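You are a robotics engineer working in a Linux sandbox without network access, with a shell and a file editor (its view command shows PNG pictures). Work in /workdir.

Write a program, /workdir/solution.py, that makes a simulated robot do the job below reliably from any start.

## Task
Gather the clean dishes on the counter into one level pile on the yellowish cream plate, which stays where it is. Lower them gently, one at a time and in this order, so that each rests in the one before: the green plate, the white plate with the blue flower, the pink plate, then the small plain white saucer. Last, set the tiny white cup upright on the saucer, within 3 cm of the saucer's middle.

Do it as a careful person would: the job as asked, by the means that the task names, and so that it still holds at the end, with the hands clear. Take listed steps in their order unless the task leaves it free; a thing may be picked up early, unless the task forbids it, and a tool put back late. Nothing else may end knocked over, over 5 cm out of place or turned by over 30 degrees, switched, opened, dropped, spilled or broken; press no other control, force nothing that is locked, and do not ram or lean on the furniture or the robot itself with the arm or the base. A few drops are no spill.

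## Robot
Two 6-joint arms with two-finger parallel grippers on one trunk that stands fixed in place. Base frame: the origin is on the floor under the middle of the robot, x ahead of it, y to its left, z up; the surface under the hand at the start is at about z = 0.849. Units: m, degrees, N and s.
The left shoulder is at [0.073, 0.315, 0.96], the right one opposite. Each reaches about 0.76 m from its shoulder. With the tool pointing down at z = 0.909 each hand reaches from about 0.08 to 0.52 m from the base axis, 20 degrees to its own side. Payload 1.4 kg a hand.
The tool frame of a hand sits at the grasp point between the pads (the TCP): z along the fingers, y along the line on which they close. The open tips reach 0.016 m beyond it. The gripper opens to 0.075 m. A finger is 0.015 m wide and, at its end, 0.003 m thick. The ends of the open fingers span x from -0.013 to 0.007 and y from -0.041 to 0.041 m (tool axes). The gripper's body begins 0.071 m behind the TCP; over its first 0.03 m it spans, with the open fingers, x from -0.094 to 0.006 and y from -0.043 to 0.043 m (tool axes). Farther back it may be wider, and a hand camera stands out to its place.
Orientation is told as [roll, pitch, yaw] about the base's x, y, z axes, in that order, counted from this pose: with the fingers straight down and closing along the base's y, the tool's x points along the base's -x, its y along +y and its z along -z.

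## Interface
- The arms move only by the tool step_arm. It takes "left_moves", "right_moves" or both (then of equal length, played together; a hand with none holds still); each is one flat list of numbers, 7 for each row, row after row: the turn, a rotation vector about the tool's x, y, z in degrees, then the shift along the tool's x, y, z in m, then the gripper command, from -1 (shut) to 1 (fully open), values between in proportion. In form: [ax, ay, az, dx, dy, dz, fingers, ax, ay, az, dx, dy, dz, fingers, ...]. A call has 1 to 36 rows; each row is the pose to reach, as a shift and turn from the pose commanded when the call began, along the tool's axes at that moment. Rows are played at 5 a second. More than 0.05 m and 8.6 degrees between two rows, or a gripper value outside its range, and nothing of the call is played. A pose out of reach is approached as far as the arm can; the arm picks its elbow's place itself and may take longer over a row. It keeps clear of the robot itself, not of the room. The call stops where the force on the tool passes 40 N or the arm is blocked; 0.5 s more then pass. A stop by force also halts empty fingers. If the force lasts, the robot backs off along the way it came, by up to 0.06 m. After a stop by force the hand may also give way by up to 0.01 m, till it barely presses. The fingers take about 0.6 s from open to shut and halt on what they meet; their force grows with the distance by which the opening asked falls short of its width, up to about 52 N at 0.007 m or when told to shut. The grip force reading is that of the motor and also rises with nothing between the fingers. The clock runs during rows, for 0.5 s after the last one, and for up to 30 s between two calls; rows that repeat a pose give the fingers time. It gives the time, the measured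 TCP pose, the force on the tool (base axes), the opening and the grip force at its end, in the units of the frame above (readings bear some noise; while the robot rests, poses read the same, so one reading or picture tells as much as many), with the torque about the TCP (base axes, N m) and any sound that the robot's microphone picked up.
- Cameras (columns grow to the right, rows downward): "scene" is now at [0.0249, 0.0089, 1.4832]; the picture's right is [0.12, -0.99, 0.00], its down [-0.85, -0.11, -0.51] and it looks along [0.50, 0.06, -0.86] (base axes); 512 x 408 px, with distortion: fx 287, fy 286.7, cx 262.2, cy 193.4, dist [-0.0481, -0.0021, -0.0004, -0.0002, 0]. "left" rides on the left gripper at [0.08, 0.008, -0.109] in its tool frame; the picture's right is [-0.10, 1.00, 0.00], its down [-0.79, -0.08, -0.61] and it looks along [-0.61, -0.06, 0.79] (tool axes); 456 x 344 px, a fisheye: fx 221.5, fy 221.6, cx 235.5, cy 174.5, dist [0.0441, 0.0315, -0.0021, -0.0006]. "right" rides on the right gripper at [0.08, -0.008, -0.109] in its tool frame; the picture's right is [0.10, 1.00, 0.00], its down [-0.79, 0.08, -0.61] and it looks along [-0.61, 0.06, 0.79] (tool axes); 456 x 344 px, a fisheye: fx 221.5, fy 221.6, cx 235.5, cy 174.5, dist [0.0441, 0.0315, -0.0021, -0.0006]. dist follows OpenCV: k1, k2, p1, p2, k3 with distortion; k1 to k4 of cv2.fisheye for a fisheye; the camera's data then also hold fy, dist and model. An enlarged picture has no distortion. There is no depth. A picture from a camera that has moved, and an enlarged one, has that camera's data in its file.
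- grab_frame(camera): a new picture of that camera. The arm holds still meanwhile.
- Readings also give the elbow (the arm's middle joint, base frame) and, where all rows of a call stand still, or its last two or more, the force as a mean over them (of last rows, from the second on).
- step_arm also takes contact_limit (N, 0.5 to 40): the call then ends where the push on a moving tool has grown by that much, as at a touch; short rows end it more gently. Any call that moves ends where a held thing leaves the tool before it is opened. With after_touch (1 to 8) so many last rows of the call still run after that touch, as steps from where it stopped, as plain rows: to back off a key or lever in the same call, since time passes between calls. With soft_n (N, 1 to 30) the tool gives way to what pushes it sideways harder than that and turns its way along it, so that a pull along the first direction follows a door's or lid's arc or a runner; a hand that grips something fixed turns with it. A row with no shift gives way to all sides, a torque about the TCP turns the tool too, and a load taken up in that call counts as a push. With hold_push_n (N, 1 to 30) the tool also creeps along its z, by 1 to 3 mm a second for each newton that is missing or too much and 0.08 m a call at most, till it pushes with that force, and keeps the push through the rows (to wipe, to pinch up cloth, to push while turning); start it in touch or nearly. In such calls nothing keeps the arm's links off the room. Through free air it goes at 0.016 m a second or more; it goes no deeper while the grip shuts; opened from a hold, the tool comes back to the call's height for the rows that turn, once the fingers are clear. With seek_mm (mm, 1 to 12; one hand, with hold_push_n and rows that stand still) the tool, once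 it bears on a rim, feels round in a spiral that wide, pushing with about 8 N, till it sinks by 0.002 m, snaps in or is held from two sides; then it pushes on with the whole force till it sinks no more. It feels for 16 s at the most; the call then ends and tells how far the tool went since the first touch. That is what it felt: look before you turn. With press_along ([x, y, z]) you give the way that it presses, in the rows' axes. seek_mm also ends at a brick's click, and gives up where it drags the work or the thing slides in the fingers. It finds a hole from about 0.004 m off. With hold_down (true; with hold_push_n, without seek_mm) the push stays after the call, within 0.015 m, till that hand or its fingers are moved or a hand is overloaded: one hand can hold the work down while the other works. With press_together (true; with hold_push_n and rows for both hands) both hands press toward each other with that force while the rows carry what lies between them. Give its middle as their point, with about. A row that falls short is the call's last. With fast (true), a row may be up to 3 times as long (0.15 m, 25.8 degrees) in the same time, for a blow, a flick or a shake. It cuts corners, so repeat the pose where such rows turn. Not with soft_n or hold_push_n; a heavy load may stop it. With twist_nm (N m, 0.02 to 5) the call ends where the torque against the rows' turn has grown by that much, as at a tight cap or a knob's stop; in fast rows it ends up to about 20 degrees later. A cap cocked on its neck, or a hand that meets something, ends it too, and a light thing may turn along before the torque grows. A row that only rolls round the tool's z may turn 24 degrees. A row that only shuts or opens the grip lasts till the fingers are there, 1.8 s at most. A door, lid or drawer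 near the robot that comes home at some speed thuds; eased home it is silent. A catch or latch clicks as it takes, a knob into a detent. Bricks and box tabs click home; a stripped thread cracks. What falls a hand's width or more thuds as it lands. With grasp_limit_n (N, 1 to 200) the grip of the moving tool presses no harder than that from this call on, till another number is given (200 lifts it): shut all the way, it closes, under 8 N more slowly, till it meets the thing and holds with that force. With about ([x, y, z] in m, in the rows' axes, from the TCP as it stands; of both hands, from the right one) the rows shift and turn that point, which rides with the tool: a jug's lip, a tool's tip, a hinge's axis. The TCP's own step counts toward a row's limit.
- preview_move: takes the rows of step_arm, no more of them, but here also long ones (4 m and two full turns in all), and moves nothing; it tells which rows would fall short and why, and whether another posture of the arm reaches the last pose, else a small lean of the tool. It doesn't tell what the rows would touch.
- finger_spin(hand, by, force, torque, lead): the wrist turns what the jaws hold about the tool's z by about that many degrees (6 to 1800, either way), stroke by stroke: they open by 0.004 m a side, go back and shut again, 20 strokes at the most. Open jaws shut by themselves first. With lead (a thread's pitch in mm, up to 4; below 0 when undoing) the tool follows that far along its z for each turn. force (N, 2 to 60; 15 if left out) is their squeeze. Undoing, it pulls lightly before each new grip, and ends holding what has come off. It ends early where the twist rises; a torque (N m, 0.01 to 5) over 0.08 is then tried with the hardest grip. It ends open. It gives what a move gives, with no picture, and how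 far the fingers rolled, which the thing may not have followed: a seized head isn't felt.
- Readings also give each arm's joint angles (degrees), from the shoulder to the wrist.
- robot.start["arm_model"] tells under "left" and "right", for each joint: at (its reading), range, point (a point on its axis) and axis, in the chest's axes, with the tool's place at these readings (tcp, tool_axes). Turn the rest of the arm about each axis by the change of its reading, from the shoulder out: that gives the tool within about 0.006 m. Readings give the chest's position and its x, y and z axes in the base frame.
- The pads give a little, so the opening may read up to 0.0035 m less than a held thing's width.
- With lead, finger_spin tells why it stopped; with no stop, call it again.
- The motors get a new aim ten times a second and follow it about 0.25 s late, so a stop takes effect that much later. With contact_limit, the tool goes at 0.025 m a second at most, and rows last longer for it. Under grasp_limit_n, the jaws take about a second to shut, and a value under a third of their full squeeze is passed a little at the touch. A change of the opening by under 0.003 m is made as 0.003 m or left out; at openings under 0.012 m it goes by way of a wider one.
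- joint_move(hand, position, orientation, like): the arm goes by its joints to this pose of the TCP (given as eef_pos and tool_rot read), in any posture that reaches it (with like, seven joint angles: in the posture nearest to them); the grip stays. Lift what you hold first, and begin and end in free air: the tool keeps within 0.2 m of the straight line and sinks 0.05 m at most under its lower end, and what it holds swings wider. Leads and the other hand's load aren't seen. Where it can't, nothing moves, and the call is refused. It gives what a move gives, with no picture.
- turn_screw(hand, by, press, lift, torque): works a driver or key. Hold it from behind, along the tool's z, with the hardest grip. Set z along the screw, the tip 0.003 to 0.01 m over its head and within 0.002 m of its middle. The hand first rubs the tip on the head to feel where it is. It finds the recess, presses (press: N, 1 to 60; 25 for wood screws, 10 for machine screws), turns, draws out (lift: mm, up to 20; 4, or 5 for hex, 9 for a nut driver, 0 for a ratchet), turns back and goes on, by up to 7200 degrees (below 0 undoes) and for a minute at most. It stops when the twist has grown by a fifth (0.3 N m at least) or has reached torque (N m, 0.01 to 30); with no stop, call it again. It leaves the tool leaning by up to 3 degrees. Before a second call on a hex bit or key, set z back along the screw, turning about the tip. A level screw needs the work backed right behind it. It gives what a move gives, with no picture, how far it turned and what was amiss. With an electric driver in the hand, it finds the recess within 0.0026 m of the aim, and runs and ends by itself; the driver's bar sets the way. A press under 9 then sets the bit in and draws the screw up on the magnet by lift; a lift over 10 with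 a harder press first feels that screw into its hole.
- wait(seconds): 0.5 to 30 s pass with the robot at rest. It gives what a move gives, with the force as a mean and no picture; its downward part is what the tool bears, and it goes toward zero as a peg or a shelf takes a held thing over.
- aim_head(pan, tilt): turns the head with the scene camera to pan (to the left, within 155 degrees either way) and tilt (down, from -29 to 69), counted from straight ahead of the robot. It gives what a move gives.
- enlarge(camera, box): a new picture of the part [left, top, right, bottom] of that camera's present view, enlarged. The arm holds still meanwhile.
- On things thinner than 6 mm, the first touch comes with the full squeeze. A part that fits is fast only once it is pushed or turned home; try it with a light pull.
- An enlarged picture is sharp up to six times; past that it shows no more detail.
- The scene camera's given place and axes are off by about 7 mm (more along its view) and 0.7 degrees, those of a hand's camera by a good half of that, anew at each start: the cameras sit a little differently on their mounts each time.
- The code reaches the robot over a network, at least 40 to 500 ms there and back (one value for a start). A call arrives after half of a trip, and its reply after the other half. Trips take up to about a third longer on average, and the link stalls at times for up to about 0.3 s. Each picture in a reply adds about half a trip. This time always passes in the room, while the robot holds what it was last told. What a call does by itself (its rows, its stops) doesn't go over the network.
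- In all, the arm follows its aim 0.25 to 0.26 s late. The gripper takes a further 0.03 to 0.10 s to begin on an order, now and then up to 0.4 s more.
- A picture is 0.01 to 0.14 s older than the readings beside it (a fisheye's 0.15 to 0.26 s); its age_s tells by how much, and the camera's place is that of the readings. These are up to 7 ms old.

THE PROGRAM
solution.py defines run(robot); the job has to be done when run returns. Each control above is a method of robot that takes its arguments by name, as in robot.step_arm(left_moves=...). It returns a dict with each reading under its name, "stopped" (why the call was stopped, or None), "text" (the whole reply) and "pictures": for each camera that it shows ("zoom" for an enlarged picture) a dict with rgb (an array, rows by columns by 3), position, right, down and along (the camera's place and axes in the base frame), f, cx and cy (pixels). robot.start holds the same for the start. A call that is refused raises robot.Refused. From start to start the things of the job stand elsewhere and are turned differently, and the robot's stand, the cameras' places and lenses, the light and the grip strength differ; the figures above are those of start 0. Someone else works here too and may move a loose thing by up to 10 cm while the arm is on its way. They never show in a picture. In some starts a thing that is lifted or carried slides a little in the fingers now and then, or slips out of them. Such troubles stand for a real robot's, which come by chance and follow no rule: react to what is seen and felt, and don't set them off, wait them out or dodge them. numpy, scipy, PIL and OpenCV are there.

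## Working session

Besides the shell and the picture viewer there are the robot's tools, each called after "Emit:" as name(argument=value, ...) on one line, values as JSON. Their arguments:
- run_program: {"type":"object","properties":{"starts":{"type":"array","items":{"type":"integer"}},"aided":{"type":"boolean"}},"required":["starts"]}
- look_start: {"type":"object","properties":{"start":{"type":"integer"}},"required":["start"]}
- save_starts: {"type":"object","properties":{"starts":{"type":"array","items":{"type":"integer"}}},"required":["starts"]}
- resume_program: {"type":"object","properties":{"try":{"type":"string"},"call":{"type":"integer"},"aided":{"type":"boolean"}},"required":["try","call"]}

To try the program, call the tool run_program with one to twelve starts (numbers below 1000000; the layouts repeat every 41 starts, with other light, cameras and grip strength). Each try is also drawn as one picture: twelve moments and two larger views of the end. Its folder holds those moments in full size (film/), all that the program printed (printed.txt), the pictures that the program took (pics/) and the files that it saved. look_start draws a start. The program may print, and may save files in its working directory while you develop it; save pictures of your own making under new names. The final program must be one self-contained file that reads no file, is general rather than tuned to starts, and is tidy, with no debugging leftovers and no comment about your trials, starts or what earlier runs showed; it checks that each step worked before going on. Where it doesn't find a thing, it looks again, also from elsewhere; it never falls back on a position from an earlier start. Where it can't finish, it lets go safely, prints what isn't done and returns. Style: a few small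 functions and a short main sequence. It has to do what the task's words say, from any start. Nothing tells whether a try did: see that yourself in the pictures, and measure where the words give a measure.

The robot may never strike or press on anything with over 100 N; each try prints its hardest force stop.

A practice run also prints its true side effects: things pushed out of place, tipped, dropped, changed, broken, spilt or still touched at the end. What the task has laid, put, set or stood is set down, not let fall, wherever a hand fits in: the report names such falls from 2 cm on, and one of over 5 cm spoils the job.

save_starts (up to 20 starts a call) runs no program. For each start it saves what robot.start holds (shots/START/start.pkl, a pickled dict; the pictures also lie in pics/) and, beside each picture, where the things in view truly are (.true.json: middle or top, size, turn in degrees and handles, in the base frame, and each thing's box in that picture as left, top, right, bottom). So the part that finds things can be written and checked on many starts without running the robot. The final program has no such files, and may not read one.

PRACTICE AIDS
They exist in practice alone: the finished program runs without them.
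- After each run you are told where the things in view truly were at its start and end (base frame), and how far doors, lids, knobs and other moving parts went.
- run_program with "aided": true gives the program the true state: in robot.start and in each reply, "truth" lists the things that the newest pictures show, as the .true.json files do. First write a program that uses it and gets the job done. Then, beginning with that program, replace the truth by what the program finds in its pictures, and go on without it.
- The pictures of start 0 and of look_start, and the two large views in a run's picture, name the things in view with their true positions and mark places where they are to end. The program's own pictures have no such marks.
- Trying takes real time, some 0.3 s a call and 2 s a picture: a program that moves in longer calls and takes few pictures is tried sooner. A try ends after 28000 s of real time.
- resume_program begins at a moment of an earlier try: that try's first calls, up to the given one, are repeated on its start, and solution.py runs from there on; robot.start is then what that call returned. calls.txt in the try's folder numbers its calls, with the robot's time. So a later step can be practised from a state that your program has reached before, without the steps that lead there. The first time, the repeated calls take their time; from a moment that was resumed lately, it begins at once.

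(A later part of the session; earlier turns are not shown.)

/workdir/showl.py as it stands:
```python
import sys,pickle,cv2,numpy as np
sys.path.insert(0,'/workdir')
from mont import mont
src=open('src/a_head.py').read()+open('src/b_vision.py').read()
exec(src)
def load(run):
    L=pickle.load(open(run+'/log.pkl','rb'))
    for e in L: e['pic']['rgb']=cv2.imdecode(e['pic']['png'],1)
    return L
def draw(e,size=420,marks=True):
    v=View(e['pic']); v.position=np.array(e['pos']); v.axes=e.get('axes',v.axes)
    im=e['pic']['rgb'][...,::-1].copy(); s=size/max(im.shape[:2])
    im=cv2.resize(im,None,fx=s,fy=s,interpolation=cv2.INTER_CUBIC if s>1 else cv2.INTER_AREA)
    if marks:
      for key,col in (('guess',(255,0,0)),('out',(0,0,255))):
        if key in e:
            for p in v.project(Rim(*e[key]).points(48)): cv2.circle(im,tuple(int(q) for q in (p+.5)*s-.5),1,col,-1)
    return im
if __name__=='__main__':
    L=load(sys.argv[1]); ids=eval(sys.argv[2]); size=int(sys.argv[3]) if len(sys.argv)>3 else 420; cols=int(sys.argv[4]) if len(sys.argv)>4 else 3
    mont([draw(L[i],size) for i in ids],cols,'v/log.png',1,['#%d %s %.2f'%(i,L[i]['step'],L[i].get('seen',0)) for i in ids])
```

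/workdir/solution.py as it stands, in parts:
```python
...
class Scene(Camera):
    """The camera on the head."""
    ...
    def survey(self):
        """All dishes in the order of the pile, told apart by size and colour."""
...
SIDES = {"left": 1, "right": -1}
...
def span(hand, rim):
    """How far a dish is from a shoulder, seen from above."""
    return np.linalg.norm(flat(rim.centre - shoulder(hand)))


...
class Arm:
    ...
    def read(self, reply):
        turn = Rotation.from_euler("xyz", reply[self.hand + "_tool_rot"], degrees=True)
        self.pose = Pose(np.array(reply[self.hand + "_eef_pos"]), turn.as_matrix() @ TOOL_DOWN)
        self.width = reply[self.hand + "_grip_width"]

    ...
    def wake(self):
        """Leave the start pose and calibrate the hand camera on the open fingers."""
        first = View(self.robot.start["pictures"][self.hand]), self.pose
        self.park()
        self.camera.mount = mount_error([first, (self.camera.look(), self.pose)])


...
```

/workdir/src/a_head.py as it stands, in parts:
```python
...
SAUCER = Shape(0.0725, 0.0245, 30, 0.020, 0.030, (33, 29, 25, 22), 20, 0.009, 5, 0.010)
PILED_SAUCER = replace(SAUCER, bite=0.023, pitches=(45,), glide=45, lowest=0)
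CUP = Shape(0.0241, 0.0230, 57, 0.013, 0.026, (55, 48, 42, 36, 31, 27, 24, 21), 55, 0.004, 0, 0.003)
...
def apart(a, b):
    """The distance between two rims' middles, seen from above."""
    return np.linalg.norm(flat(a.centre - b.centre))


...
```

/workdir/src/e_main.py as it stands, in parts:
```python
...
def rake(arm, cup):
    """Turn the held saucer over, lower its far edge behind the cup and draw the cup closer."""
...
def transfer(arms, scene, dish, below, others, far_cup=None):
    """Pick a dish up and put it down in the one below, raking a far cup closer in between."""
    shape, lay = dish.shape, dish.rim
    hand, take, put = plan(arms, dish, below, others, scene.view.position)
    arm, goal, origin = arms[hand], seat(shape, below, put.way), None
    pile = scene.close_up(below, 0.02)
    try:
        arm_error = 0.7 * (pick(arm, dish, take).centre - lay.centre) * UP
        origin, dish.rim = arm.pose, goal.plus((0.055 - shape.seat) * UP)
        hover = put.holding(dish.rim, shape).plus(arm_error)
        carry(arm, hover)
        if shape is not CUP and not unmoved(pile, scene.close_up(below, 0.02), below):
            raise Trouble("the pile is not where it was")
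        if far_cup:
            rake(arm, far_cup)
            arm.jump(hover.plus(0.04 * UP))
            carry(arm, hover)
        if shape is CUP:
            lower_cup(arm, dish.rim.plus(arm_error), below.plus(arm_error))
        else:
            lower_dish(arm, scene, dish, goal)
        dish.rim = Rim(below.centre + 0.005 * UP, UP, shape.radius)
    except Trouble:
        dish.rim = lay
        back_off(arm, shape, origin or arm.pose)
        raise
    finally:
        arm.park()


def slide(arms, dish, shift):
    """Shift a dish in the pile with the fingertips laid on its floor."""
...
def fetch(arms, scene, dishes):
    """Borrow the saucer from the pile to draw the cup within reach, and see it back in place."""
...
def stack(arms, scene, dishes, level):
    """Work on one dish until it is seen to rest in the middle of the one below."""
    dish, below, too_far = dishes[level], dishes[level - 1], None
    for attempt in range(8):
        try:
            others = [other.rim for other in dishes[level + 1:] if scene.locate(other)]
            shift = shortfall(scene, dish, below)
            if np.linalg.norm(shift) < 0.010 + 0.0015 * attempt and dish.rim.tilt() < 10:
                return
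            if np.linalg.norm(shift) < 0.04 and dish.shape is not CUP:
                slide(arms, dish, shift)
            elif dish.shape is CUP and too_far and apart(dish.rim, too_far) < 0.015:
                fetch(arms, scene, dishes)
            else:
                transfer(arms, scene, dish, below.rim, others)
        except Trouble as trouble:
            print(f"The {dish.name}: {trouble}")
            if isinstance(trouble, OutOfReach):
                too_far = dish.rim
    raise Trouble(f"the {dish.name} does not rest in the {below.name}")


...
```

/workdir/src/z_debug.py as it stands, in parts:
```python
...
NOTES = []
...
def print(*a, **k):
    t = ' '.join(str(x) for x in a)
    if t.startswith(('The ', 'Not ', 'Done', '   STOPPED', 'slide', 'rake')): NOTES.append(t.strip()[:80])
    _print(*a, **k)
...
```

Emit:
run_program(starts=[8,43,55,60,45,51,30,11], aided=true)

```text
start 8: the program ran to its end; ended at 175 s after 184 calls; force stops 0; side effects: none; picture: runs/015_start8/film.png
truly, at the start (base frame, m): melamine plate middle [0.524, 0.39, 0.861], turned 110.0 degrees; melamine plate middle [0.448, 0.137, 0.861], turned -94.0 degrees; melamine plate middle [0.51, -0.1, 0.861], turned 0.0 degrees; melamine plate middle [0.561, -0.317, 0.861], turned -178.0 degrees; lime saucer middle [0.758, 0.168, 0.861], turned -23.0 degrees; custard cup middle [0.8, -0.06, 0.861], turned 2.0 degrees; hot water pot switch middle [0.655, -0.542, 0.879], turned to -10.0 degrees (shut -10.0, open 10.0); hot water pot middle [0.73, -0.56, 0.974], turned -90.0 degrees
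truly, at the end (base frame, m): melamine plate middle [0.524, 0.39, 0.861], turned 110.0 degrees; melamine plate middle [0.448, 0.138, 0.861], turned -93.0 degrees; melamine plate middle [0.51, -0.1, 0.861], turned 0.0 degrees; melamine plate middle [0.561, -0.317, 0.861], turned -178.0 degrees; lime saucer middle [0.451, 0.139, 0.865], turned -35.0 degrees; custard cup middle [0.451, 0.139, 0.869], turned 21.0 degrees; water jug middle [0.511, -0.764, 0.934], turned 140.0 degrees; hot water pot switch middle [0.655, -0.542, 0.879], turned to -10.0 degrees (shut -10.0, open 10.0)
truly, parts that move: hot water pot switch turns from -10 (shut) to 10 (open) degrees: -10 at the start, -10 to -10 on the way, -10 at the end
                                                                                                                                                                                                                                                                                                                                                                                                                                                                                                                                                                                                                                                                                                                                                                                                                                                                                                                                                                                                                                                                                                                                                                                                                                                                                                                                                                                                                                                                                                                                                                                                                                                                                                                                 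                                                                                                                                                                                                                                                                                                                                                                                                                                                                                                                                                                                                                                                                                                                                                                                          
SUMMARY rake   [call 88, t 78] || cup True span 777 -> 683 tilt 1 || ok

start 43: the program ran to its end; ended at 168 s after 176 calls; force stops 0; side effects: plate was pushed out of place; picture: runs/015_start43/film.png
truly, at the start (base frame, m): melamine plate middle [0.458, 0.503, 0.861], turned 29.0 degrees; melamine plate middle [0.489, 0.208, 0.861], turned -5.0 degrees; melamine plate middle [0.484, -0.05, 0.861], turned 18.0 degrees; melamine plate middle [0.529, -0.296, 0.861], turned 177.0 degrees; lime saucer middle [0.694, 0.43, 0.861], turned -1.0 degrees; custard cup middle [0.792, 0.035, 0.861], turned -67.0 degrees; hot water pot switch middle [0.655, -0.492, 0.879], turned to -10.0 degrees (shut -10.0, open 10.0); hot water pot middle [0.73, -0.51, 0.974], turned -90.0 degrees; water jug middle [0.511, -0.714, 0.934], turned 140.0 degrees
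truly, at the end (base frame, m): melamine plate middle [0.458, 0.503, 0.861], turned 29.0 degrees; melamine plate middle [0.54, 0.196, 0.861], turned -6.0 degrees; melamine plate middle [0.484, -0.05, 0.861], turned 18.0 degrees; melamine plate middle [0.529, -0.296, 0.861], turned 177.0 degrees; lime saucer middle [0.536, 0.192, 0.865], turned -33.0 degrees; custard cup middle [0.54, 0.189, 0.869], turned -64.0 degrees; water jug middle [0.511, -0.714, 0.934], turned 140.0 degrees; hot water pot switch middle [0.655, -0.492, 0.879], turned to -10.0 degrees (shut -10.0, open 10.0); mango piece middle [0.494, -0.884, 0.865], turned -90.0 degrees
truly, parts that move: hot water pot switch turns from -10 (shut) to 10 (open) degrees: -10 at the start, -10 to -10 on the way, -10 at the end; hot water pot lid turns from 0 (shut) to 80 (open) degrees: -0 at the start, -0 to -0 on the way, -0 at the end; hot water pump plate slides from 0 (shut) to 22 (open) mm: -0 at the start, -0 to -0 on the way, -0 at the end
                                                                                                                                                                                                                                                                                                                                                                                                                                                                                                                                                                                                                                                                                                                                                                                                                                                                                                                                                                                                                                                                                                                                                                                                                                                                                                                                                                                                                               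                                                                                                                                                                                                                                                                                                                                                                                                                                                                                                                                                                                                                                                                                                                                                                                                                                                                                                                                                                                                                                     
SUMMARY The fetch the pile is not where it was || cup True span 774 -> 774 tilt 0 || The cup: a dish is not where it was || ok

start 55: the program ran to its end; ended at 223 s after 184 calls; force stops 0; side effects: none; picture: runs/015_start55/film.png
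truly, at the start (base frame, m): melamine plate middle [0.441, 0.435, 0.861], turned 56.0 degrees; melamine plate middle [0.408, 0.145, 0.861], turned 38.0 degrees; melamine plate middle [0.463, -0.113, 0.861], turned 89.0 degrees; melamine plate middle [0.46, -0.33, 0.861], turned 0.0 degrees; lime saucer middle [0.715, 0.25, 0.861], turned 87.0 degrees; custard cup middle [0.765, -0.001, 0.861], turned -29.0 degrees; hot water pot switch middle [0.605, -0.542, 0.879], turned to -10.0 degrees (shut -10.0, open 10.0)
truly, at the end (base frame, m): melamine plate middle [0.441, 0.435, 0.861], turned 56.0 degrees; melamine plate middle [0.409, 0.145, 0.861], turned 38.0 degrees; melamine plate middle [0.463, -0.113, 0.861], turned 89.0 degrees; melamine plate middle [0.46, -0.33, 0.861], turned 0.0 degrees; lime saucer middle [0.409, 0.146, 0.865], turned 49.0 degrees; custard cup middle [0.413, 0.145, 0.869], turned -55.0 degrees; water jug middle [0.461, -0.764, 0.934], turned 140.0 degrees; hot water pot switch middle [0.605, -0.542, 0.879], turned to -10.0 degrees (shut -10.0, open 10.0)
truly, parts that move: hot water pot switch turns from -10 (shut) to 10 (open) degrees: -10 at the start, -10 to -10 on the way, -10 at the end
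                                                                                                                                                                                                                                                                                                                                                                                                                                                                                                                                                                                                                                                                                                                                                                                                                                                                                                                                                                                                                                                                                                                                                                                                                                                                                                                                                                                                                                                                                                                                                                                                                                                                                                                                                                                                                                                                                                                                                                                                                                                                                                                                                                                                                                                                                                                                                                                                                                                                                                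                          
SUMMARY rake   [call 89, t 102] || cup True span 763 -> 681 tilt 1 || ok

start 60: the program ran to its end; ended at 204 s after 187 calls; force stops 0; side effects: none; picture: runs/015_start60/film.png
truly, at the start (base frame, m): melamine plate middle [0.431, 0.412, 0.861], turned 111.0 degrees; melamine plate middle [0.414, 0.166, 0.861], turned -5.0 degrees; melamine plate middle [0.421, -0.093, 0.861], turned 0.0 degrees; melamine plate middle [0.512, -0.338, 0.861], turned 173.0 degrees; lime saucer middle [0.697, 0.331, 0.861], turned 89.0 degrees; custard cup middle [0.797, 0.095, 0.861], turned 80.0 degrees; hot water pot switch middle [0.605, -0.542, 0.879], turned to -10.0 degrees (shut -10.0, open 10.0); hot water pot middle [0.68, -0.56, 0.974], turned -90.0 degrees
truly, at the end (base frame, m): melamine plate middle [0.431, 0.412, 0.861], turned 111.0 degrees; melamine plate middle [0.415, 0.166, 0.861], turned -5.0 degrees; melamine plate middle [0.421, -0.093, 0.861], turned 0.0 degrees; melamine plate middle [0.512, -0.338, 0.861], turned 173.0 degrees; lime saucer middle [0.416, 0.167, 0.865], turned 46.0 degrees; custard cup middle [0.417, 0.165, 0.869], turned 112.0 degrees; water jug middle [0.461, -0.764, 0.934], turned 140.0 degrees; hot water pot switch middle [0.605, -0.542, 0.879], turned to -10.0 degrees (shut -10.0, open 10.0)
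truly, parts that move: hot water pot switch turns from -10 (shut) to 10 (open) degrees: -10 at the start, -10 to -10 on the way, -10 at the end; hot water pot lid turns from 0 (shut) to 80 (open) degrees: -0 at the start, -0 to -0 on the way, -0 at the end; hot water pump plate slides from 0 (shut) to 22 (open) mm: -0 at the start, -0 to -0 on the way, -0 at the end
                                                                                                                                                                                                                                                                                                                                                                                                                                                                                                                                                                                                                                                                                                                                                                                                                                                                                                                                                                                                                                                                                                                                                                                                                                                                                                                                                                                                                                                                                                                                                                                                                                                                                                                                                                                                                                                                                                                                                                                                                                                                                                              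                                                                                                                                                                                                                                                                                                                                                                                                             
SUMMARY rake   [call 92, t 97] || cup True span 774 -> 694 tilt 3 || ok

start 45: the program ran to its end; ended at 167 s after 184 calls; force stops 0; side effects: none; picture: runs/015_start45/film.png
truly, at the start (base frame, m): melamine plate middle [0.422, 0.431, 0.861], turned 100.0 degrees; melamine plate middle [0.422, 0.146, 0.861], turned 41.0 degrees; melamine plate middle [0.428, -0.113, 0.861], turned -87.0 degrees; melamine plate middle [0.46, -0.33, 0.861], turned 0.0 degrees; lime saucer middle [0.689, 0.339, 0.861], turned -75.0 degrees; custard cup middle [0.766, 0.091, 0.861], turned 87.0 degrees; hot water pot switch middle [0.605, -0.542, 0.879], turned to -10.0 degrees (shut -10.0, open 10.0)
truly, at the end (base frame, m): melamine plate middle [0.422, 0.431, 0.861], turned 100.0 degrees; melamine plate middle [0.422, 0.146, 0.861], turned 41.0 degrees; melamine plate middle [0.428, -0.113, 0.861], turned -87.0 degrees; melamine plate middle [0.46, -0.33, 0.861], turned 0.0 degrees; lime saucer middle [0.423, 0.147, 0.865], turned -118.0 degrees; custard cup middle [0.425, 0.147, 0.869], turned 79.0 degrees; water jug middle [0.461, -0.764, 0.934], turned 140.0 degrees; hot water pot switch middle [0.605, -0.542, 0.879], turned to -10.0 degrees (shut -10.0, open 10.0)
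truly, parts that move: hot water pot switch turns from -10 (shut) to 10 (open) degrees: -10 at the start, -10 to -10 on the way, -10 at the end
                                                                                                                                                                                                                                                                                                                                                                                                                                                                                                                                                                                                                                                                                                                                                                                                                                                                                                                                                                                                                                                                                                                                                                                                                                                                                                                                                                                                                                                                                                                                                                                                                                                                                                                                                                                                                                                                                                                                                                                                                                                                                                                                                                                                                                                                                                                                               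                                                                                                                                                                            
SUMMARY rake   [call 90, t 78] || cup True span 726 -> 694 tilt 0 || ok

start 51: the program ran to its end; ended at 212 s after 162 calls; force stops 0; side effects: none; picture: runs/015_start51/film.png
truly, at the start (base frame, m): melamine plate middle [0.408, 0.581, 0.861], turned -50.0 degrees; melamine plate middle [0.449, 0.284, 0.861], turned -172.0 degrees; melamine plate middle [0.513, -0.006, 0.861], turned -6.0 degrees; melamine plate middle [0.43, -0.257, 0.861], turned -179.0 degrees; lime saucer middle [0.692, 0.441, 0.861], turned 48.0 degrees; custard cup middle [0.786, 0.15, 0.861], turned 101.0 degrees; water jug middle [0.461, -0.664, 0.934], turned 140.0 degrees; hot water pot middle [0.68, -0.46, 0.974], turned -90.0 degrees
truly, at the end (base frame, m): melamine plate middle [0.408, 0.581, 0.861], turned -50.0 degrees; melamine plate middle [0.494, 0.281, 0.861], turned -171.0 degrees; melamine plate middle [0.513, -0.006, 0.861], turned -6.0 degrees; melamine plate middle [0.43, -0.257, 0.861], turned -179.0 degrees; lime saucer middle [0.499, 0.28, 0.865], turned -5.0 degrees; custard cup middle [0.501, 0.281, 0.869], turned 102.0 degrees; water jug middle [0.461, -0.664, 0.934], turned 140.0 degrees; mango piece middle [0.444, -0.834, 0.865], turned -90.0 degrees; hot water pot switch middle [0.605, -0.442, 0.879], turned to -10.0 degrees (shut -10.0, open 10.0); mango piece middle [0.476, -0.834, 0.865], turned -76.0 degrees; mango dish middle [0.46, -0.85, 0.862], turned -90.0 degrees; mango piece middle [0.444, -0.866, 0.865], turned -83.0 degrees; mango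 piece middle [0.476, -0.866, 0.865], turned -69.0 degrees; blender dial middle [0.582, -0.82, 0.909], turned to 0.0 degrees (shut 0.0, open 120.0); hot water pot middle [0.68, -0.46, 0.974], turned -90.0 degrees
truly, parts that move: hot water pot switch turns from -10 (shut) to 10 (open) degrees: -10 at the start, -10 to -10 on the way, -10 at the end; blender dial turns from 0 (shut) to 120 (open) degrees: 0 at the start, 0 to 0 on the way, 0 at the end
                                                                                                                                                                                                                                                                                                                                                                                                                                                                                                                                                                                                                                                                                                                                                                                                                                                                                                                                                                                                                                                                                                                                                                                                                                                                                                                                                                                                                                                                                                                                                                                                                                                                                                                                                                                                                                                                                                                                                                                                                 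                                                                                                                                                                                                                                                                                                                                                                                                                                                                                          
SUMMARY The fetch the pile is not where it was || cup True span 749 -> 748 tilt 0 || ok

start 30: the program ran to its end; ended at 242 s after 278 calls; force stops 0; side effects: none; picture: runs/015_start30/film.png
truly, at the start (base frame, m): melamine plate middle [0.543, 0.371, 0.861], turned 87.0 degrees; melamine plate middle [0.515, 0.143, 0.861], turned -172.0 degrees; melamine plate middle [0.512, -0.109, 0.861], turned 2.0 degrees; melamine plate middle [0.521, -0.344, 0.861], turned 91.0 degrees; lime saucer middle [0.838, 0.251, 0.861], turned 158.0 degrees; custard cup middle [0.674, -0.003, 0.861], turned -158.0 degrees; hot water pot switch middle [0.705, -0.542, 0.879], turned to -10.0 degrees (shut -10.0, open 10.0)
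truly, at the end (base frame, m): melamine plate middle [0.543, 0.371, 0.861], turned 87.0 degrees; melamine plate middle [0.516, 0.144, 0.861], turned -171.0 degrees; melamine plate middle [0.512, -0.109, 0.861], turned 2.0 degrees; melamine plate middle [0.521, -0.344, 0.861], turned 91.0 degrees; lime saucer middle [0.517, 0.142, 0.865], turned 150.0 degrees; custard cup middle [0.516, 0.138, 0.869], turned -143.0 degrees; water jug middle [0.561, -0.764, 0.934], turned 140.0 degrees
truly, parts that move: hot water pot switch turns from -10 (shut) to 10 (open) degrees: -10 at the start, -10 to -10 on the way, -10 at the end
                                                                                                                                                                                                                                                                                                                                                                                                                                                                                                                                                                                                                                                                                                                                                                                                                                                                                                                                                                                                                                                                                                                                                                                                                                                                                                                                                                                                                                                                                                                                                                                                                                                                                                                                                                                                                                  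                                                                                                                                                                                                                                                                                                                                                                                                                                                                        
SUMMARY The saucer: a dish is not where it was || The saucer: it is too far off || The saucer: it is too far off || The saucer: it is too far off || The saucer: it is too far off || The saucer: it is too far off || rake   [call 183, t 154] || cup True span 664 -> 664 tilt 0 || ok

start 11: the program ran to its end; ended at 208 s after 181 calls; force stops 0; side effects: none; picture: runs/015_start11/film.png
truly, at the start (base frame, m): melamine plate middle [0.571, 0.354, 0.861], turned -91.0 degrees; melamine plate middle [0.416, 0.077, 0.861], turned -177.0 degrees; melamine plate middle [0.391, -0.165, 0.861], turned 1.0 degrees; melamine plate middle [0.496, -0.42, 0.861], turned -83.0 degrees; lime saucer middle [0.752, 0.13, 0.861], turned 91.0 degrees; custard cup middle [0.625, -0.168, 0.861], turned -174.0 degrees; drainer cover middle [0.589, 0.828, 1.071], turned to -0.0 degrees (shut 0.0, open 112.0)
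truly, at the end (base frame, m): melamine plate middle [0.571, 0.354, 0.861], turned -91.0 degrees; melamine plate middle [0.416, 0.077, 0.861], turned -177.0 degrees; melamine plate middle [0.391, -0.165, 0.861], turned 1.0 degrees; melamine plate middle [0.496, -0.42, 0.861], turned -83.0 degrees; lime saucer middle [0.42, 0.078, 0.865], turned 87.0 degrees; custard cup middle [0.41, 0.079, 0.869], turned -152.0 degrees; hot water pot switch middle [0.605, -0.642, 0.879], turned to -10.0 degrees (shut -10.0, open 10.0); water jug middle [0.461, -0.864, 0.934], turned 140.0 degrees; drainer cover middle [0.589, 0.828, 1.071], turned to -0.0 degrees (shut 0.0, open 112.0)
truly, parts that move: drainer cover turns from 0 (shut) to 112 (open) degrees: -0 at the start, -0 to -0 on the way, -0 at the end; hot water pot switch turns from -10 (shut) to 10 (open) degrees: -10 at the start, -10 to -10 on the way, -10 at the end
                                                                                                                                                                                                                                                                                                                                                                                                                                                                                                                                                                                                                                                                                                                                                                                                                                                                                                                                                                                                                                                                                                                                                                                                                                                                                                                                                                                                                                                                                                                      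                                                                                                                                                                                                                                                                                                                                                                                                                                                                                                                                                                                                                                                                                                                                                                                                                                                                                                                                                                                                     
SUMMARY rake   [call 87, t 96] || cup True span 583 -> 583 tilt 0 || ok
```

```bash
cd /workdir; for s in 43 51 45; do echo == $s; grep -v '^\s*$' runs/015_start$s/printed.txt | awk '/^fetch/{p=1} p' | cut -c1-170 | sed -n '3,20p'; done; echo == 30;  grep -v '^\s*$' runs/015_start30/printed.txt | grep -A9 '^plan saucer' | cut -c1-150 | head -50
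```

```text
== 43
    ('left', Pinch(way=-20, pitch=45, side=1), Pinch(way=-20, pitch=30, side=1))
pick saucer  [call 66, t 55]
      left at [367.  258.3 939.5] err [0.7 1.6 4.8] pitch 45.0 w 0.0299 F [-0. -1.  2.]
   #24 find r72 H at [492.8 210.6 884.1] n [-2.5 -1.1] d [ 2.5 -0.9  6.8] seen 0.94 x1  T: lim 491 206 865 t0 | mel 489 208 861 t0
      left at [392.2 246.2 917.6] err [ 0.2  0.2 -0.6] pitch 43.3 w 0.0299 F [ 0. -0.  3.]
   #25 find r72 H at [490.4 206.7 884.5] n [-1.8 -1.1] d [-2.4 -3.8  0.4] seen 0.89 x1  T: lim 491 206 865 t0 | mel 489 208 861 t0
      left at [395.9 240.5 911.2] err [-0.4  0.4 -0.8] pitch 43.2 w 0.0299 F [-1.  2.  2.]
   #26 find r72 H at [489.9 205.9 884.6] n [-1.9 -1. ] d [-0.2 -1.1 -0.2] seen 0.88 x1  T: lim 491 206 865 t0 | mel 489 208 861 t0
      left at [401.3 237.5 904.3] err [-1.4  0.5 -1. ] pitch 43.0 w 0.0299 F [-3.  1.  2.]
      left at [412.3 234.4 904.1] err [ 3.3 -0.6  5. ] pitch 41.8 w 0.0299 F [-3.  2.  2.]
      left at [427.  230.5 901.7] err [ 8.2 -1.2 12.3] pitch 40.2 w 0.0296 F [-4.  2.  5.]
      left at [423.  230.6 880.1] err [-5.4  2.   0.1] pitch 43.7 w 0.0296 F [-12.   3.  12.]
   #27 peek before fingers T: lim 523 194 865 t0 | mel 521 196 861 t0
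      fingers 0.000 -> 0.0041 at [434.3 226.5 887.5] [call 82]
   #28 peek after fingers T: lim 526 194 867 t2 | mel 530 198 862 t2
carry   [call 83, t 73]
      left at [430.3 226.7 924. ] err [-4.   0.2 -7.5] pitch 43.0 w 0.0023 F [ 2. -0. -1.]
      left at [418.1 239.5 921.2] err [ -7.5   2.  -10.3] pitch 37.1 w 0.0023 F [-2.  1. -3.]
== 51
    ('left', Pinch(way=-10, pitch=45, side=1), Pinch(way=10, pitch=30, side=1))
pick saucer  [call 67, t 78]
      left at [327.8 303.9 941. ] err [ 1.4 -0.1  7. ] pitch 44.7 w 0.0297 F [-0. -1.  2.]
   #24 find r72 H at [450.  278.  860.1] n [ 2.3 -1.5] d [ -6.5  -3.  -16.6] seen 0.97 x1  T: lim 449 284 865 t0 | mel 449 284 861 t0
      left at [348.4 294.9 901.4] err [ 0.8 -0.4 -1.1] pitch 47.5 w 0.0297 F [-0.  1.  1.]
   #25 find r72 H at [451.8 277.5 860.7] n [ 2.4 -1.5] d [ 1.8 -0.6  0.7] seen 0.88 x1  T: lim 449 284 865 t0 | mel 449 284 861 t0
      left at [354.5 294.4 895.5] err [-1.   0.3 -0.7] pitch 47.6 w 0.0297 F [-3.  3.  2.]
   #26 find r72 H at [452.1 277.7 861. ] n [ 2.5 -1.5] d [ 1.  -0.2 -0.3] seen 0.90 x1  T: lim 449 284 865 t0 | mel 449 284 861 t0
      left at [361.2 293.4 887.4] err [-1.4  0.2 -1.6] pitch 47.8 w 0.0297 F [-1.  1.  3.]
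      left at [372.3 293.  886.4] err [3.7 0.7 4. ] pitch 46.4 w 0.0295 F [-1. -1.  2.]
      left at [377.4 290.7 870. ] err [-0.7 -0.1 -1.9] pitch 48.0 w 0.0297 F [-1. -0.  1.]
      left at [379.9 290.3 863.5] err [-7.4  0.9  1.8] pitch 48.4 w 0.0295 F [-18.   0.  17.]
   #27 peek before fingers T: lim 472 283 865 t0 | mel 473 283 861 t0
      fingers 0.000 -> 0.0029 at [403.2 287.2 881.7] [call 84]
   #28 peek after fingers T: lim 486 281 874 t8 | mel 491 281 868 t8
carry   [call 85, t 106]
      left at [394.5 288.2 901.8] err [ -8.7   1.  -13.2] pitch 45.6 w 0.0024 F [ 2. -1. -3.]
      left at [391.5 270.5 915.3] err [0.9 0.5 0.3] pitch 34.9 w 0.0024 F [-0.  2. -1.]
== 45
    ('left', Pinch(way=-30, pitch=45, side=1), Pinch(way=-10, pitch=30, side=1))
pick saucer  [call 66, t 53]
      left at [298.2 209.7 940.2] err [0.3 0.3 5.6] pitch 45.0 w 0.0299 F [-2. -0.  1.]
   #24 find r72 H at [423.2 139.1 885.2] n [-1.4 -0.7] d [10.9 -4.3  8.1] seen 0.94 x1  T: lim 422 145 865 t0 | mel 422 146 861 t0
      left at [328.6 192.  918.2] err [-2.3  0.6 -3.2] pitch 44.7 w 0.0299 F [-1.  1.  0.]
   #25 find r72 H at [422.4 137.  884. ] n [-1.5 -0.7] d [-0.8 -2.1 -1.1] seen 0.92 x1  T: lim 422 145 865 t0 | mel 422 146 861 t0
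      left at [335.9 185.8 914.3] err [ 0.2 -1.   0.4] pitch 44.1 w 0.0299 F [-1.  2.  0.]
   #26 find r72 H at [422.2 137.  883.8] n [-1.5 -0.6] d [ 0.5 -0.9 -0.9] seen 0.93 x1  T: lim 422 145 865 t0 | mel 422 146 861 t0
      left at [343.  181.8 909.2] err [ 1.1 -1.4  2.6] pitch 43.5 w 0.0299 F [-1.  1.  3.]
      left at [347.4 182.2 900.3] err [-0.2  2.1 -0. ] pitch 44.3 w 0.0299 F [-1.  0.  2.]
      left at [358.2 175.9 891.7] err [1.7 0.7 1.3] pitch 43.5 w 0.0299 F [-3.  2.  2.]
      left at [368.6 168.5 885. ] err [ 3.4 -1.9  4.2] pitch 42.8 w 0.0298 F [-2.  3.  4.]
   #27 peek before fingers T: lim 423 145 865 t0 | mel 422 146 861 t0
      fingers 0.000 -> 0.0031 at [377.4 164.2 897.3] [call 83]
   #28 peek after fingers T: lim 435 137 872 t10 | mel 422 146 861 t0
carry   [call 84, t 71]
      left at [370.2 167.1 919.1] err [ -7.2   2.9 -11.9] pitch 43.2 w 0.0030 F [ 0. -0. -4.]
      left at [345.3 157.  930.2] err [-0.4 -0.  -0.8] pitch 35.3 w 0.0030 F [-0.  2. -2.]
== 30
plan saucer  [call 19, t 8]
    ('left', Pinch(way=-10, pitch=33, side=1), Pinch(way=-25, pitch=30, side=1))
pick saucer  [call 20, t 8]
      left at [689.7 265.3 946.5] err [-2.5 -0.4  5.4] pitch 33.8 w 0.0300 F [-8. -0.  0.]
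   #9 find r72 H NONE near [821. 243. 875.] best 0.53 x49  T: lim 887 296 862 t0
back_off   [call 25, t 18]
The saucer: a dish is not where it was
   #10 find r24 S at [657.2 -10.2 874.5] n [0.2 0. ] d [-0.3  0.   0.4] seen 0.89 x1 dt 0.015  T: cus 674 -3 861 t0
shortfall saucer cream plate  [call 31, t 26]
   #11 find r72 S at [850.8 284.2 895.3] n [ 0.6 -1.8] d [29.8 41.3 20.3] seen 0.72 x10 dt 0.014  T: lim 896 305 861 t0
--
plan saucer  [call 35, t 26]
    ('left', Pinch(way=10, pitch=29, side=-1), Pinch(way=-10, pitch=30, side=-1))
pick saucer  [call 36, t 26]
      left at [720.5 261.3 969.1] err [-0.3  0.2  8.2] pitch 29.7 w 0.0300 F [0. 0. 1.]
   #13 find r72 H at [896.  296.  905.7] n [-4.2 -1.1] d [45.2 11.8 10.4] seen 0.98 x6  T: lim 896 305 861 t0
back_off   [call 41, t 32]
The saucer: it is too far off
   #14 find r24 S at [657.7 -10.2 874. ] n [ 0.  -0.1] d [ 0.5 -0.  -0.5] seen 0.88 x1 dt 0.017  T: cus 674 -3 861 t0
shortfall saucer cream plate  [call 46, t 38]
   #15 find r72 S at [878.7 296.5 875.7] n [0.4 0.2] d [ 27.9  12.3 -19.6] seen 1.00 x1 dt 0.017  T: lim 896 305 861 t0
--
plan saucer  [call 50, t 38]
    ('left', Pinch(way=-10, pitch=22, side=1), Pinch(way=-25, pitch=30, side=1))
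pick saucer  [call 51, t 38]
      left at [746.8 318.3 948.6] err [ 0.2 -1.5  8.1] pitch 22.5 w 0.0300 F [-1. -1.  2.]
   #17 find r72 H at [893.9 302.2 910.5] n [-5.5 -2.4] d [15.2  5.7 34.8] seen 0.99 x15  T: lim 896 305 861 t0
back_off   [call 56, t 44]
The saucer: it is too far off
   #18 find r24 S at [657.3 -10.1 874.5] n [ 0.2 -0. ] d [-0.4  0.   0.5] seen 0.90 x1 dt 0.015  T: cus 674 -3 861 t0
shortfall saucer cream plate  [call 62, t 52]
   #19 find r72 S at [879.  296.6 875.7] n [0.4 0.2] d [ 0.3  0.  -0. ] seen 1.00 x1 dt 0.016  T: lim 896 305 861 t0
--
plan saucer  [call 66, t 52]
    ('left', Pinch(way=10, pitch=22, side=-1), Pinch(way=-10, pitch=30, side=-1))
pick saucer  [call 67, t 52]
      left at [747.8 273.4 949.4] err [0.9 0.1 8.8] pitch 22.3 w 0.0300 F [-7. -0.  2.]
   #21 find r72 H at [891.4 298.1 904.6] n [-4.3 -1.6] d [12.5  1.6 29. ] seen 1.00 x6  T: lim 896 305 861 t0
back_off   [call 72, t 58]
The saucer: it is too far off
   #22 find r24 S at [657.3 -10.2 874.5] n [ 0.1 -0.1] d [-0.  -0.  -0.1] seen 0.88 x1 dt 0.015  T: cus 674 -3 861 t0
shortfall saucer cream plate  [call 78, t 65]
   #23 find r72 S at [878.5 296.4 876. ] n [0.4 0.2] d [-0.5 -0.1  0.3] seen 1.00 x1 dt 0.016  T: lim 896 305 861 t0
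--
plan saucer  [call 82, t 65]
    ('left', Pinch(way=-10, pitch=22, side=1), Pinch(way=-25, pitch=30, side=1))
pick saucer  [call 83, t 65]
      left at [745.2 319.4 947.5] err [-1.2 -0.3  6.7] pitch 22.8 w 0.0300 F [1. 0. 2.]
   #25 find r72 H at [894.3 300.8 910.3] n [-5.6 -2.3] d [15.8  4.4 34.3] seen 1.00 x10  T: lim 896 305 861 t0
back_off   [call 88, t 71]
```

```bash
cd /workdir && cat t_cupshots.py; python3 - <<'E'
import pickle,cv2,numpy as np
rows=[]
for r in ('015_start43','015_start51','015_start45'):
    L=pickle.load(open(f'runs/{r}/log.pkl','rb'))
    row=[]
    for i in (26,27,28):
        im=cv2.imdecode(L[i]['pic']['png'],1)[...,::-1]
        im=(255*(im/255.)**0.7).astype(np.uint8)
        im=cv2.resize(im[20:260,100:380],None,fx=1.7,fy=1.7,interpolation=cv2.INTER_CUBIC)
        row.append(cv2.rotate(im,cv2.ROTATE_90_COUNTERCLOCKWISE))
    rows.append(np.hstack(row))
cv2.imwrite('v/log.png',np.vstack(rows))
E
```

```text
import sys
sys.argv=sys.argv
exec(open('showl.py').read().split("if __name__")[0])
ims=[];lab=[]
for run,ids in eval(sys.argv[1]):
    L=load('runs/'+run)
    for i in ids:
        e=L[i]; im=draw(e,456)
        if e['pic'].get('model')=='fisheye': im=cv2.resize(im[70:270,130:340],None,fx=1.5,fy=1.5,interpolation=cv2.INTER_CUBIC)
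        else: im=draw(e,315)
        ims.append(im); lab.append('%s #%d %s'%(run[4:],i,e['step']))
mont(ims,4,'v/log.png',1,lab)
```

View /workdir/v/log.png

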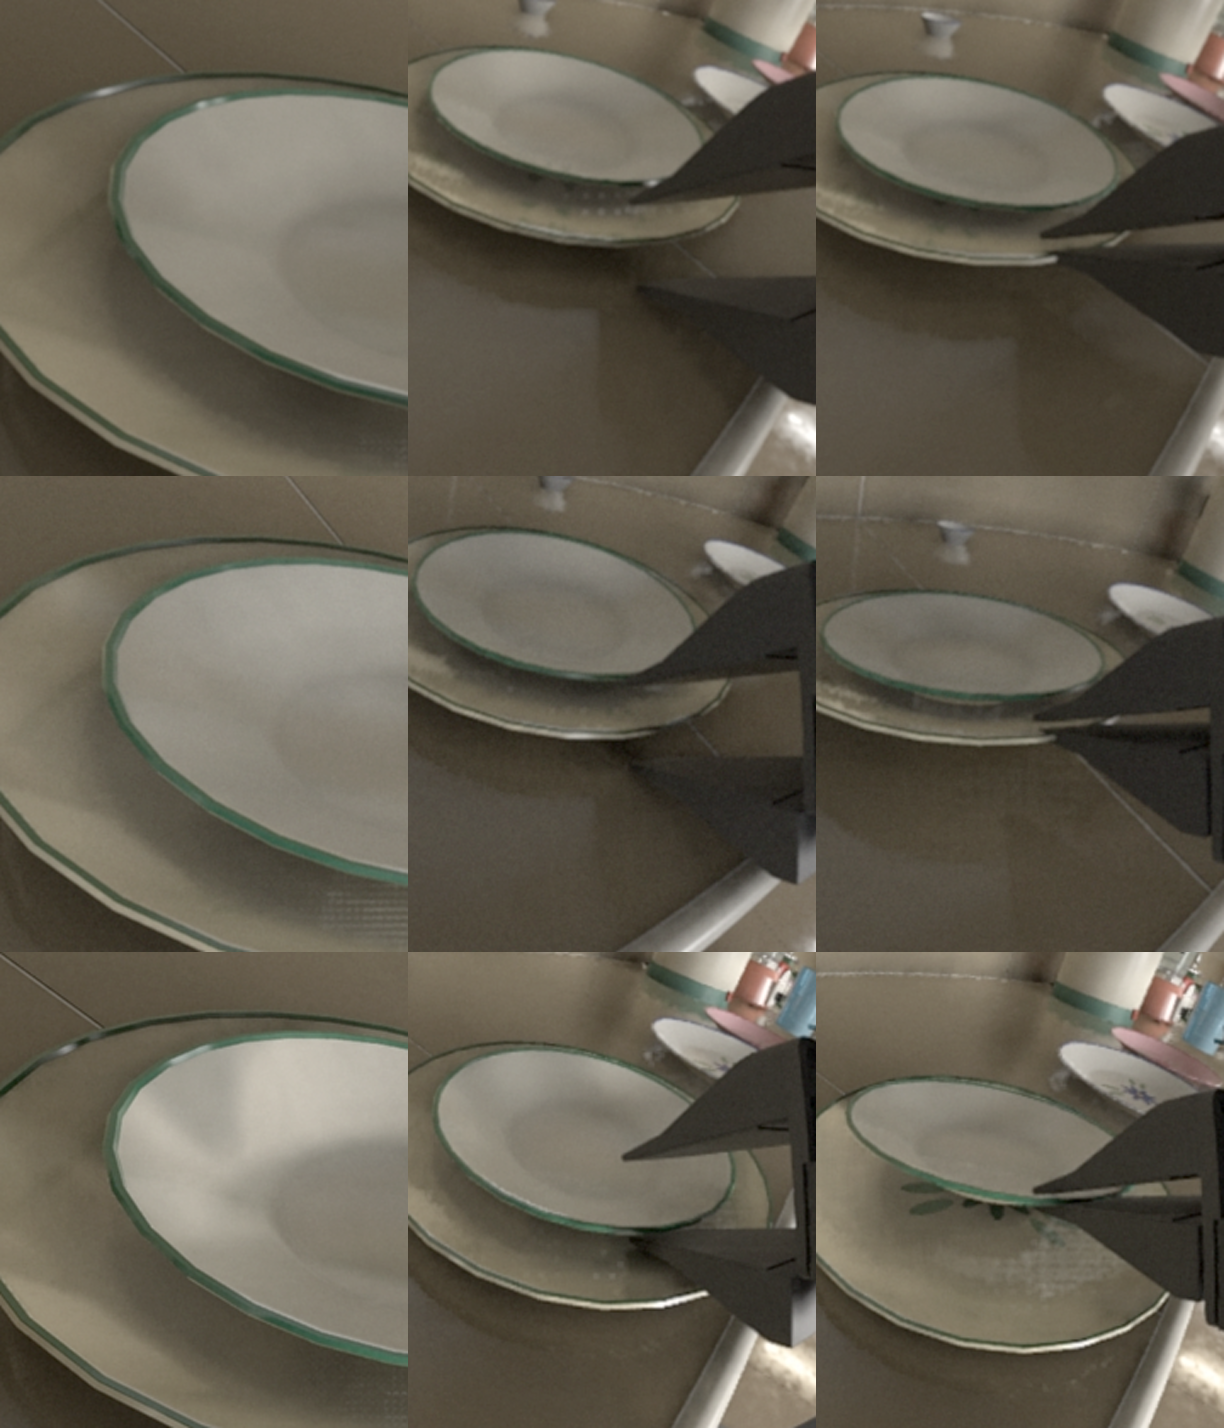

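```bash
cd /workdir && python3 - <<'E'
def sub(f,a,b):
    s=open(f).read(); assert s.count(a)==1,(f,a,s.count(a)); open(f,'w').write(s.replace(a,b))
sub('src/a_head.py','bite=0.023, pitches=(45,), glide=45, lowest=0)','bite=0.017, pitches=(42,), glide=34, lowest=0.008)')
sub('src/e_main.py','''        if far_cup:
            rake(arm, far_cup)
''','''        if far_cup:
            with suppress(Trouble):
                rake(arm, far_cup)
''')
sub('src/e_main.py','''    dish, below, too_far = dishes[level], dishes[level - 1], None
''','''    dish, below, cup, too_far = dishes[level], dishes[level - 1], dishes[-1], None
''')
sub('src/e_main.py','''            if np.linalg.norm(shift) < 0.04 and dish.shape is not CUP:
                slide(arms, dish, shift)
            elif dish.shape is CUP and too_far and apart(dish.rim, too_far) < 0.015:
                fetch(arms, scene, dishes)
''','''            if np.linalg.norm(shift) < 0.04 and dish is not cup:
                slide(arms, dish, shift)
            elif dish is cup and too_far and apart(cup.rim, too_far) < 0.015:
                fetch(arms, scene, dishes)
            elif dish.shape is SAUCER and min(span(hand, cup.rim) for hand in SIDES) > 0.765:
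                transfer(arms, scene, dish, below.rim, others, cup.rim)
''')
E
cat > src/x_rake.py <<'E'

def _run(robot):
    arms, scene = {hand: Arm(robot, hand) for hand in SIDES}, Scene(robot)
    for arm in arms.values(): arm.wake()
    dishes = scene.survey(); cream, saucer, cup = dishes[0], dishes[4], dishes[5]
    D = [cream, dishes[1], saucer, cup]
    stack(arms, scene, D, 1)
    stack(arms, scene, D, 2)
    for hand in ('left', 'right', 'left', 'right'):
        a = dishes[1].rim
        try: transfer({hand: arms[hand]}, scene, replace(saucer, shape=PILED_SAUCER), dishes[1].rim, [])
        except Trouble as t: print('The fetch', t)
        stack(arms, scene, D, 2)
        NOTES.append('moved %.0f' % (1000 * apart(a, dishes[1].rim)))
    NOTES.append('ok')
E
cat src/[a-e]_*.py src/z_debug.py src/x_rake.py > solution.py && python3 -m py_compile solution.py
```

```text
(no output)
```

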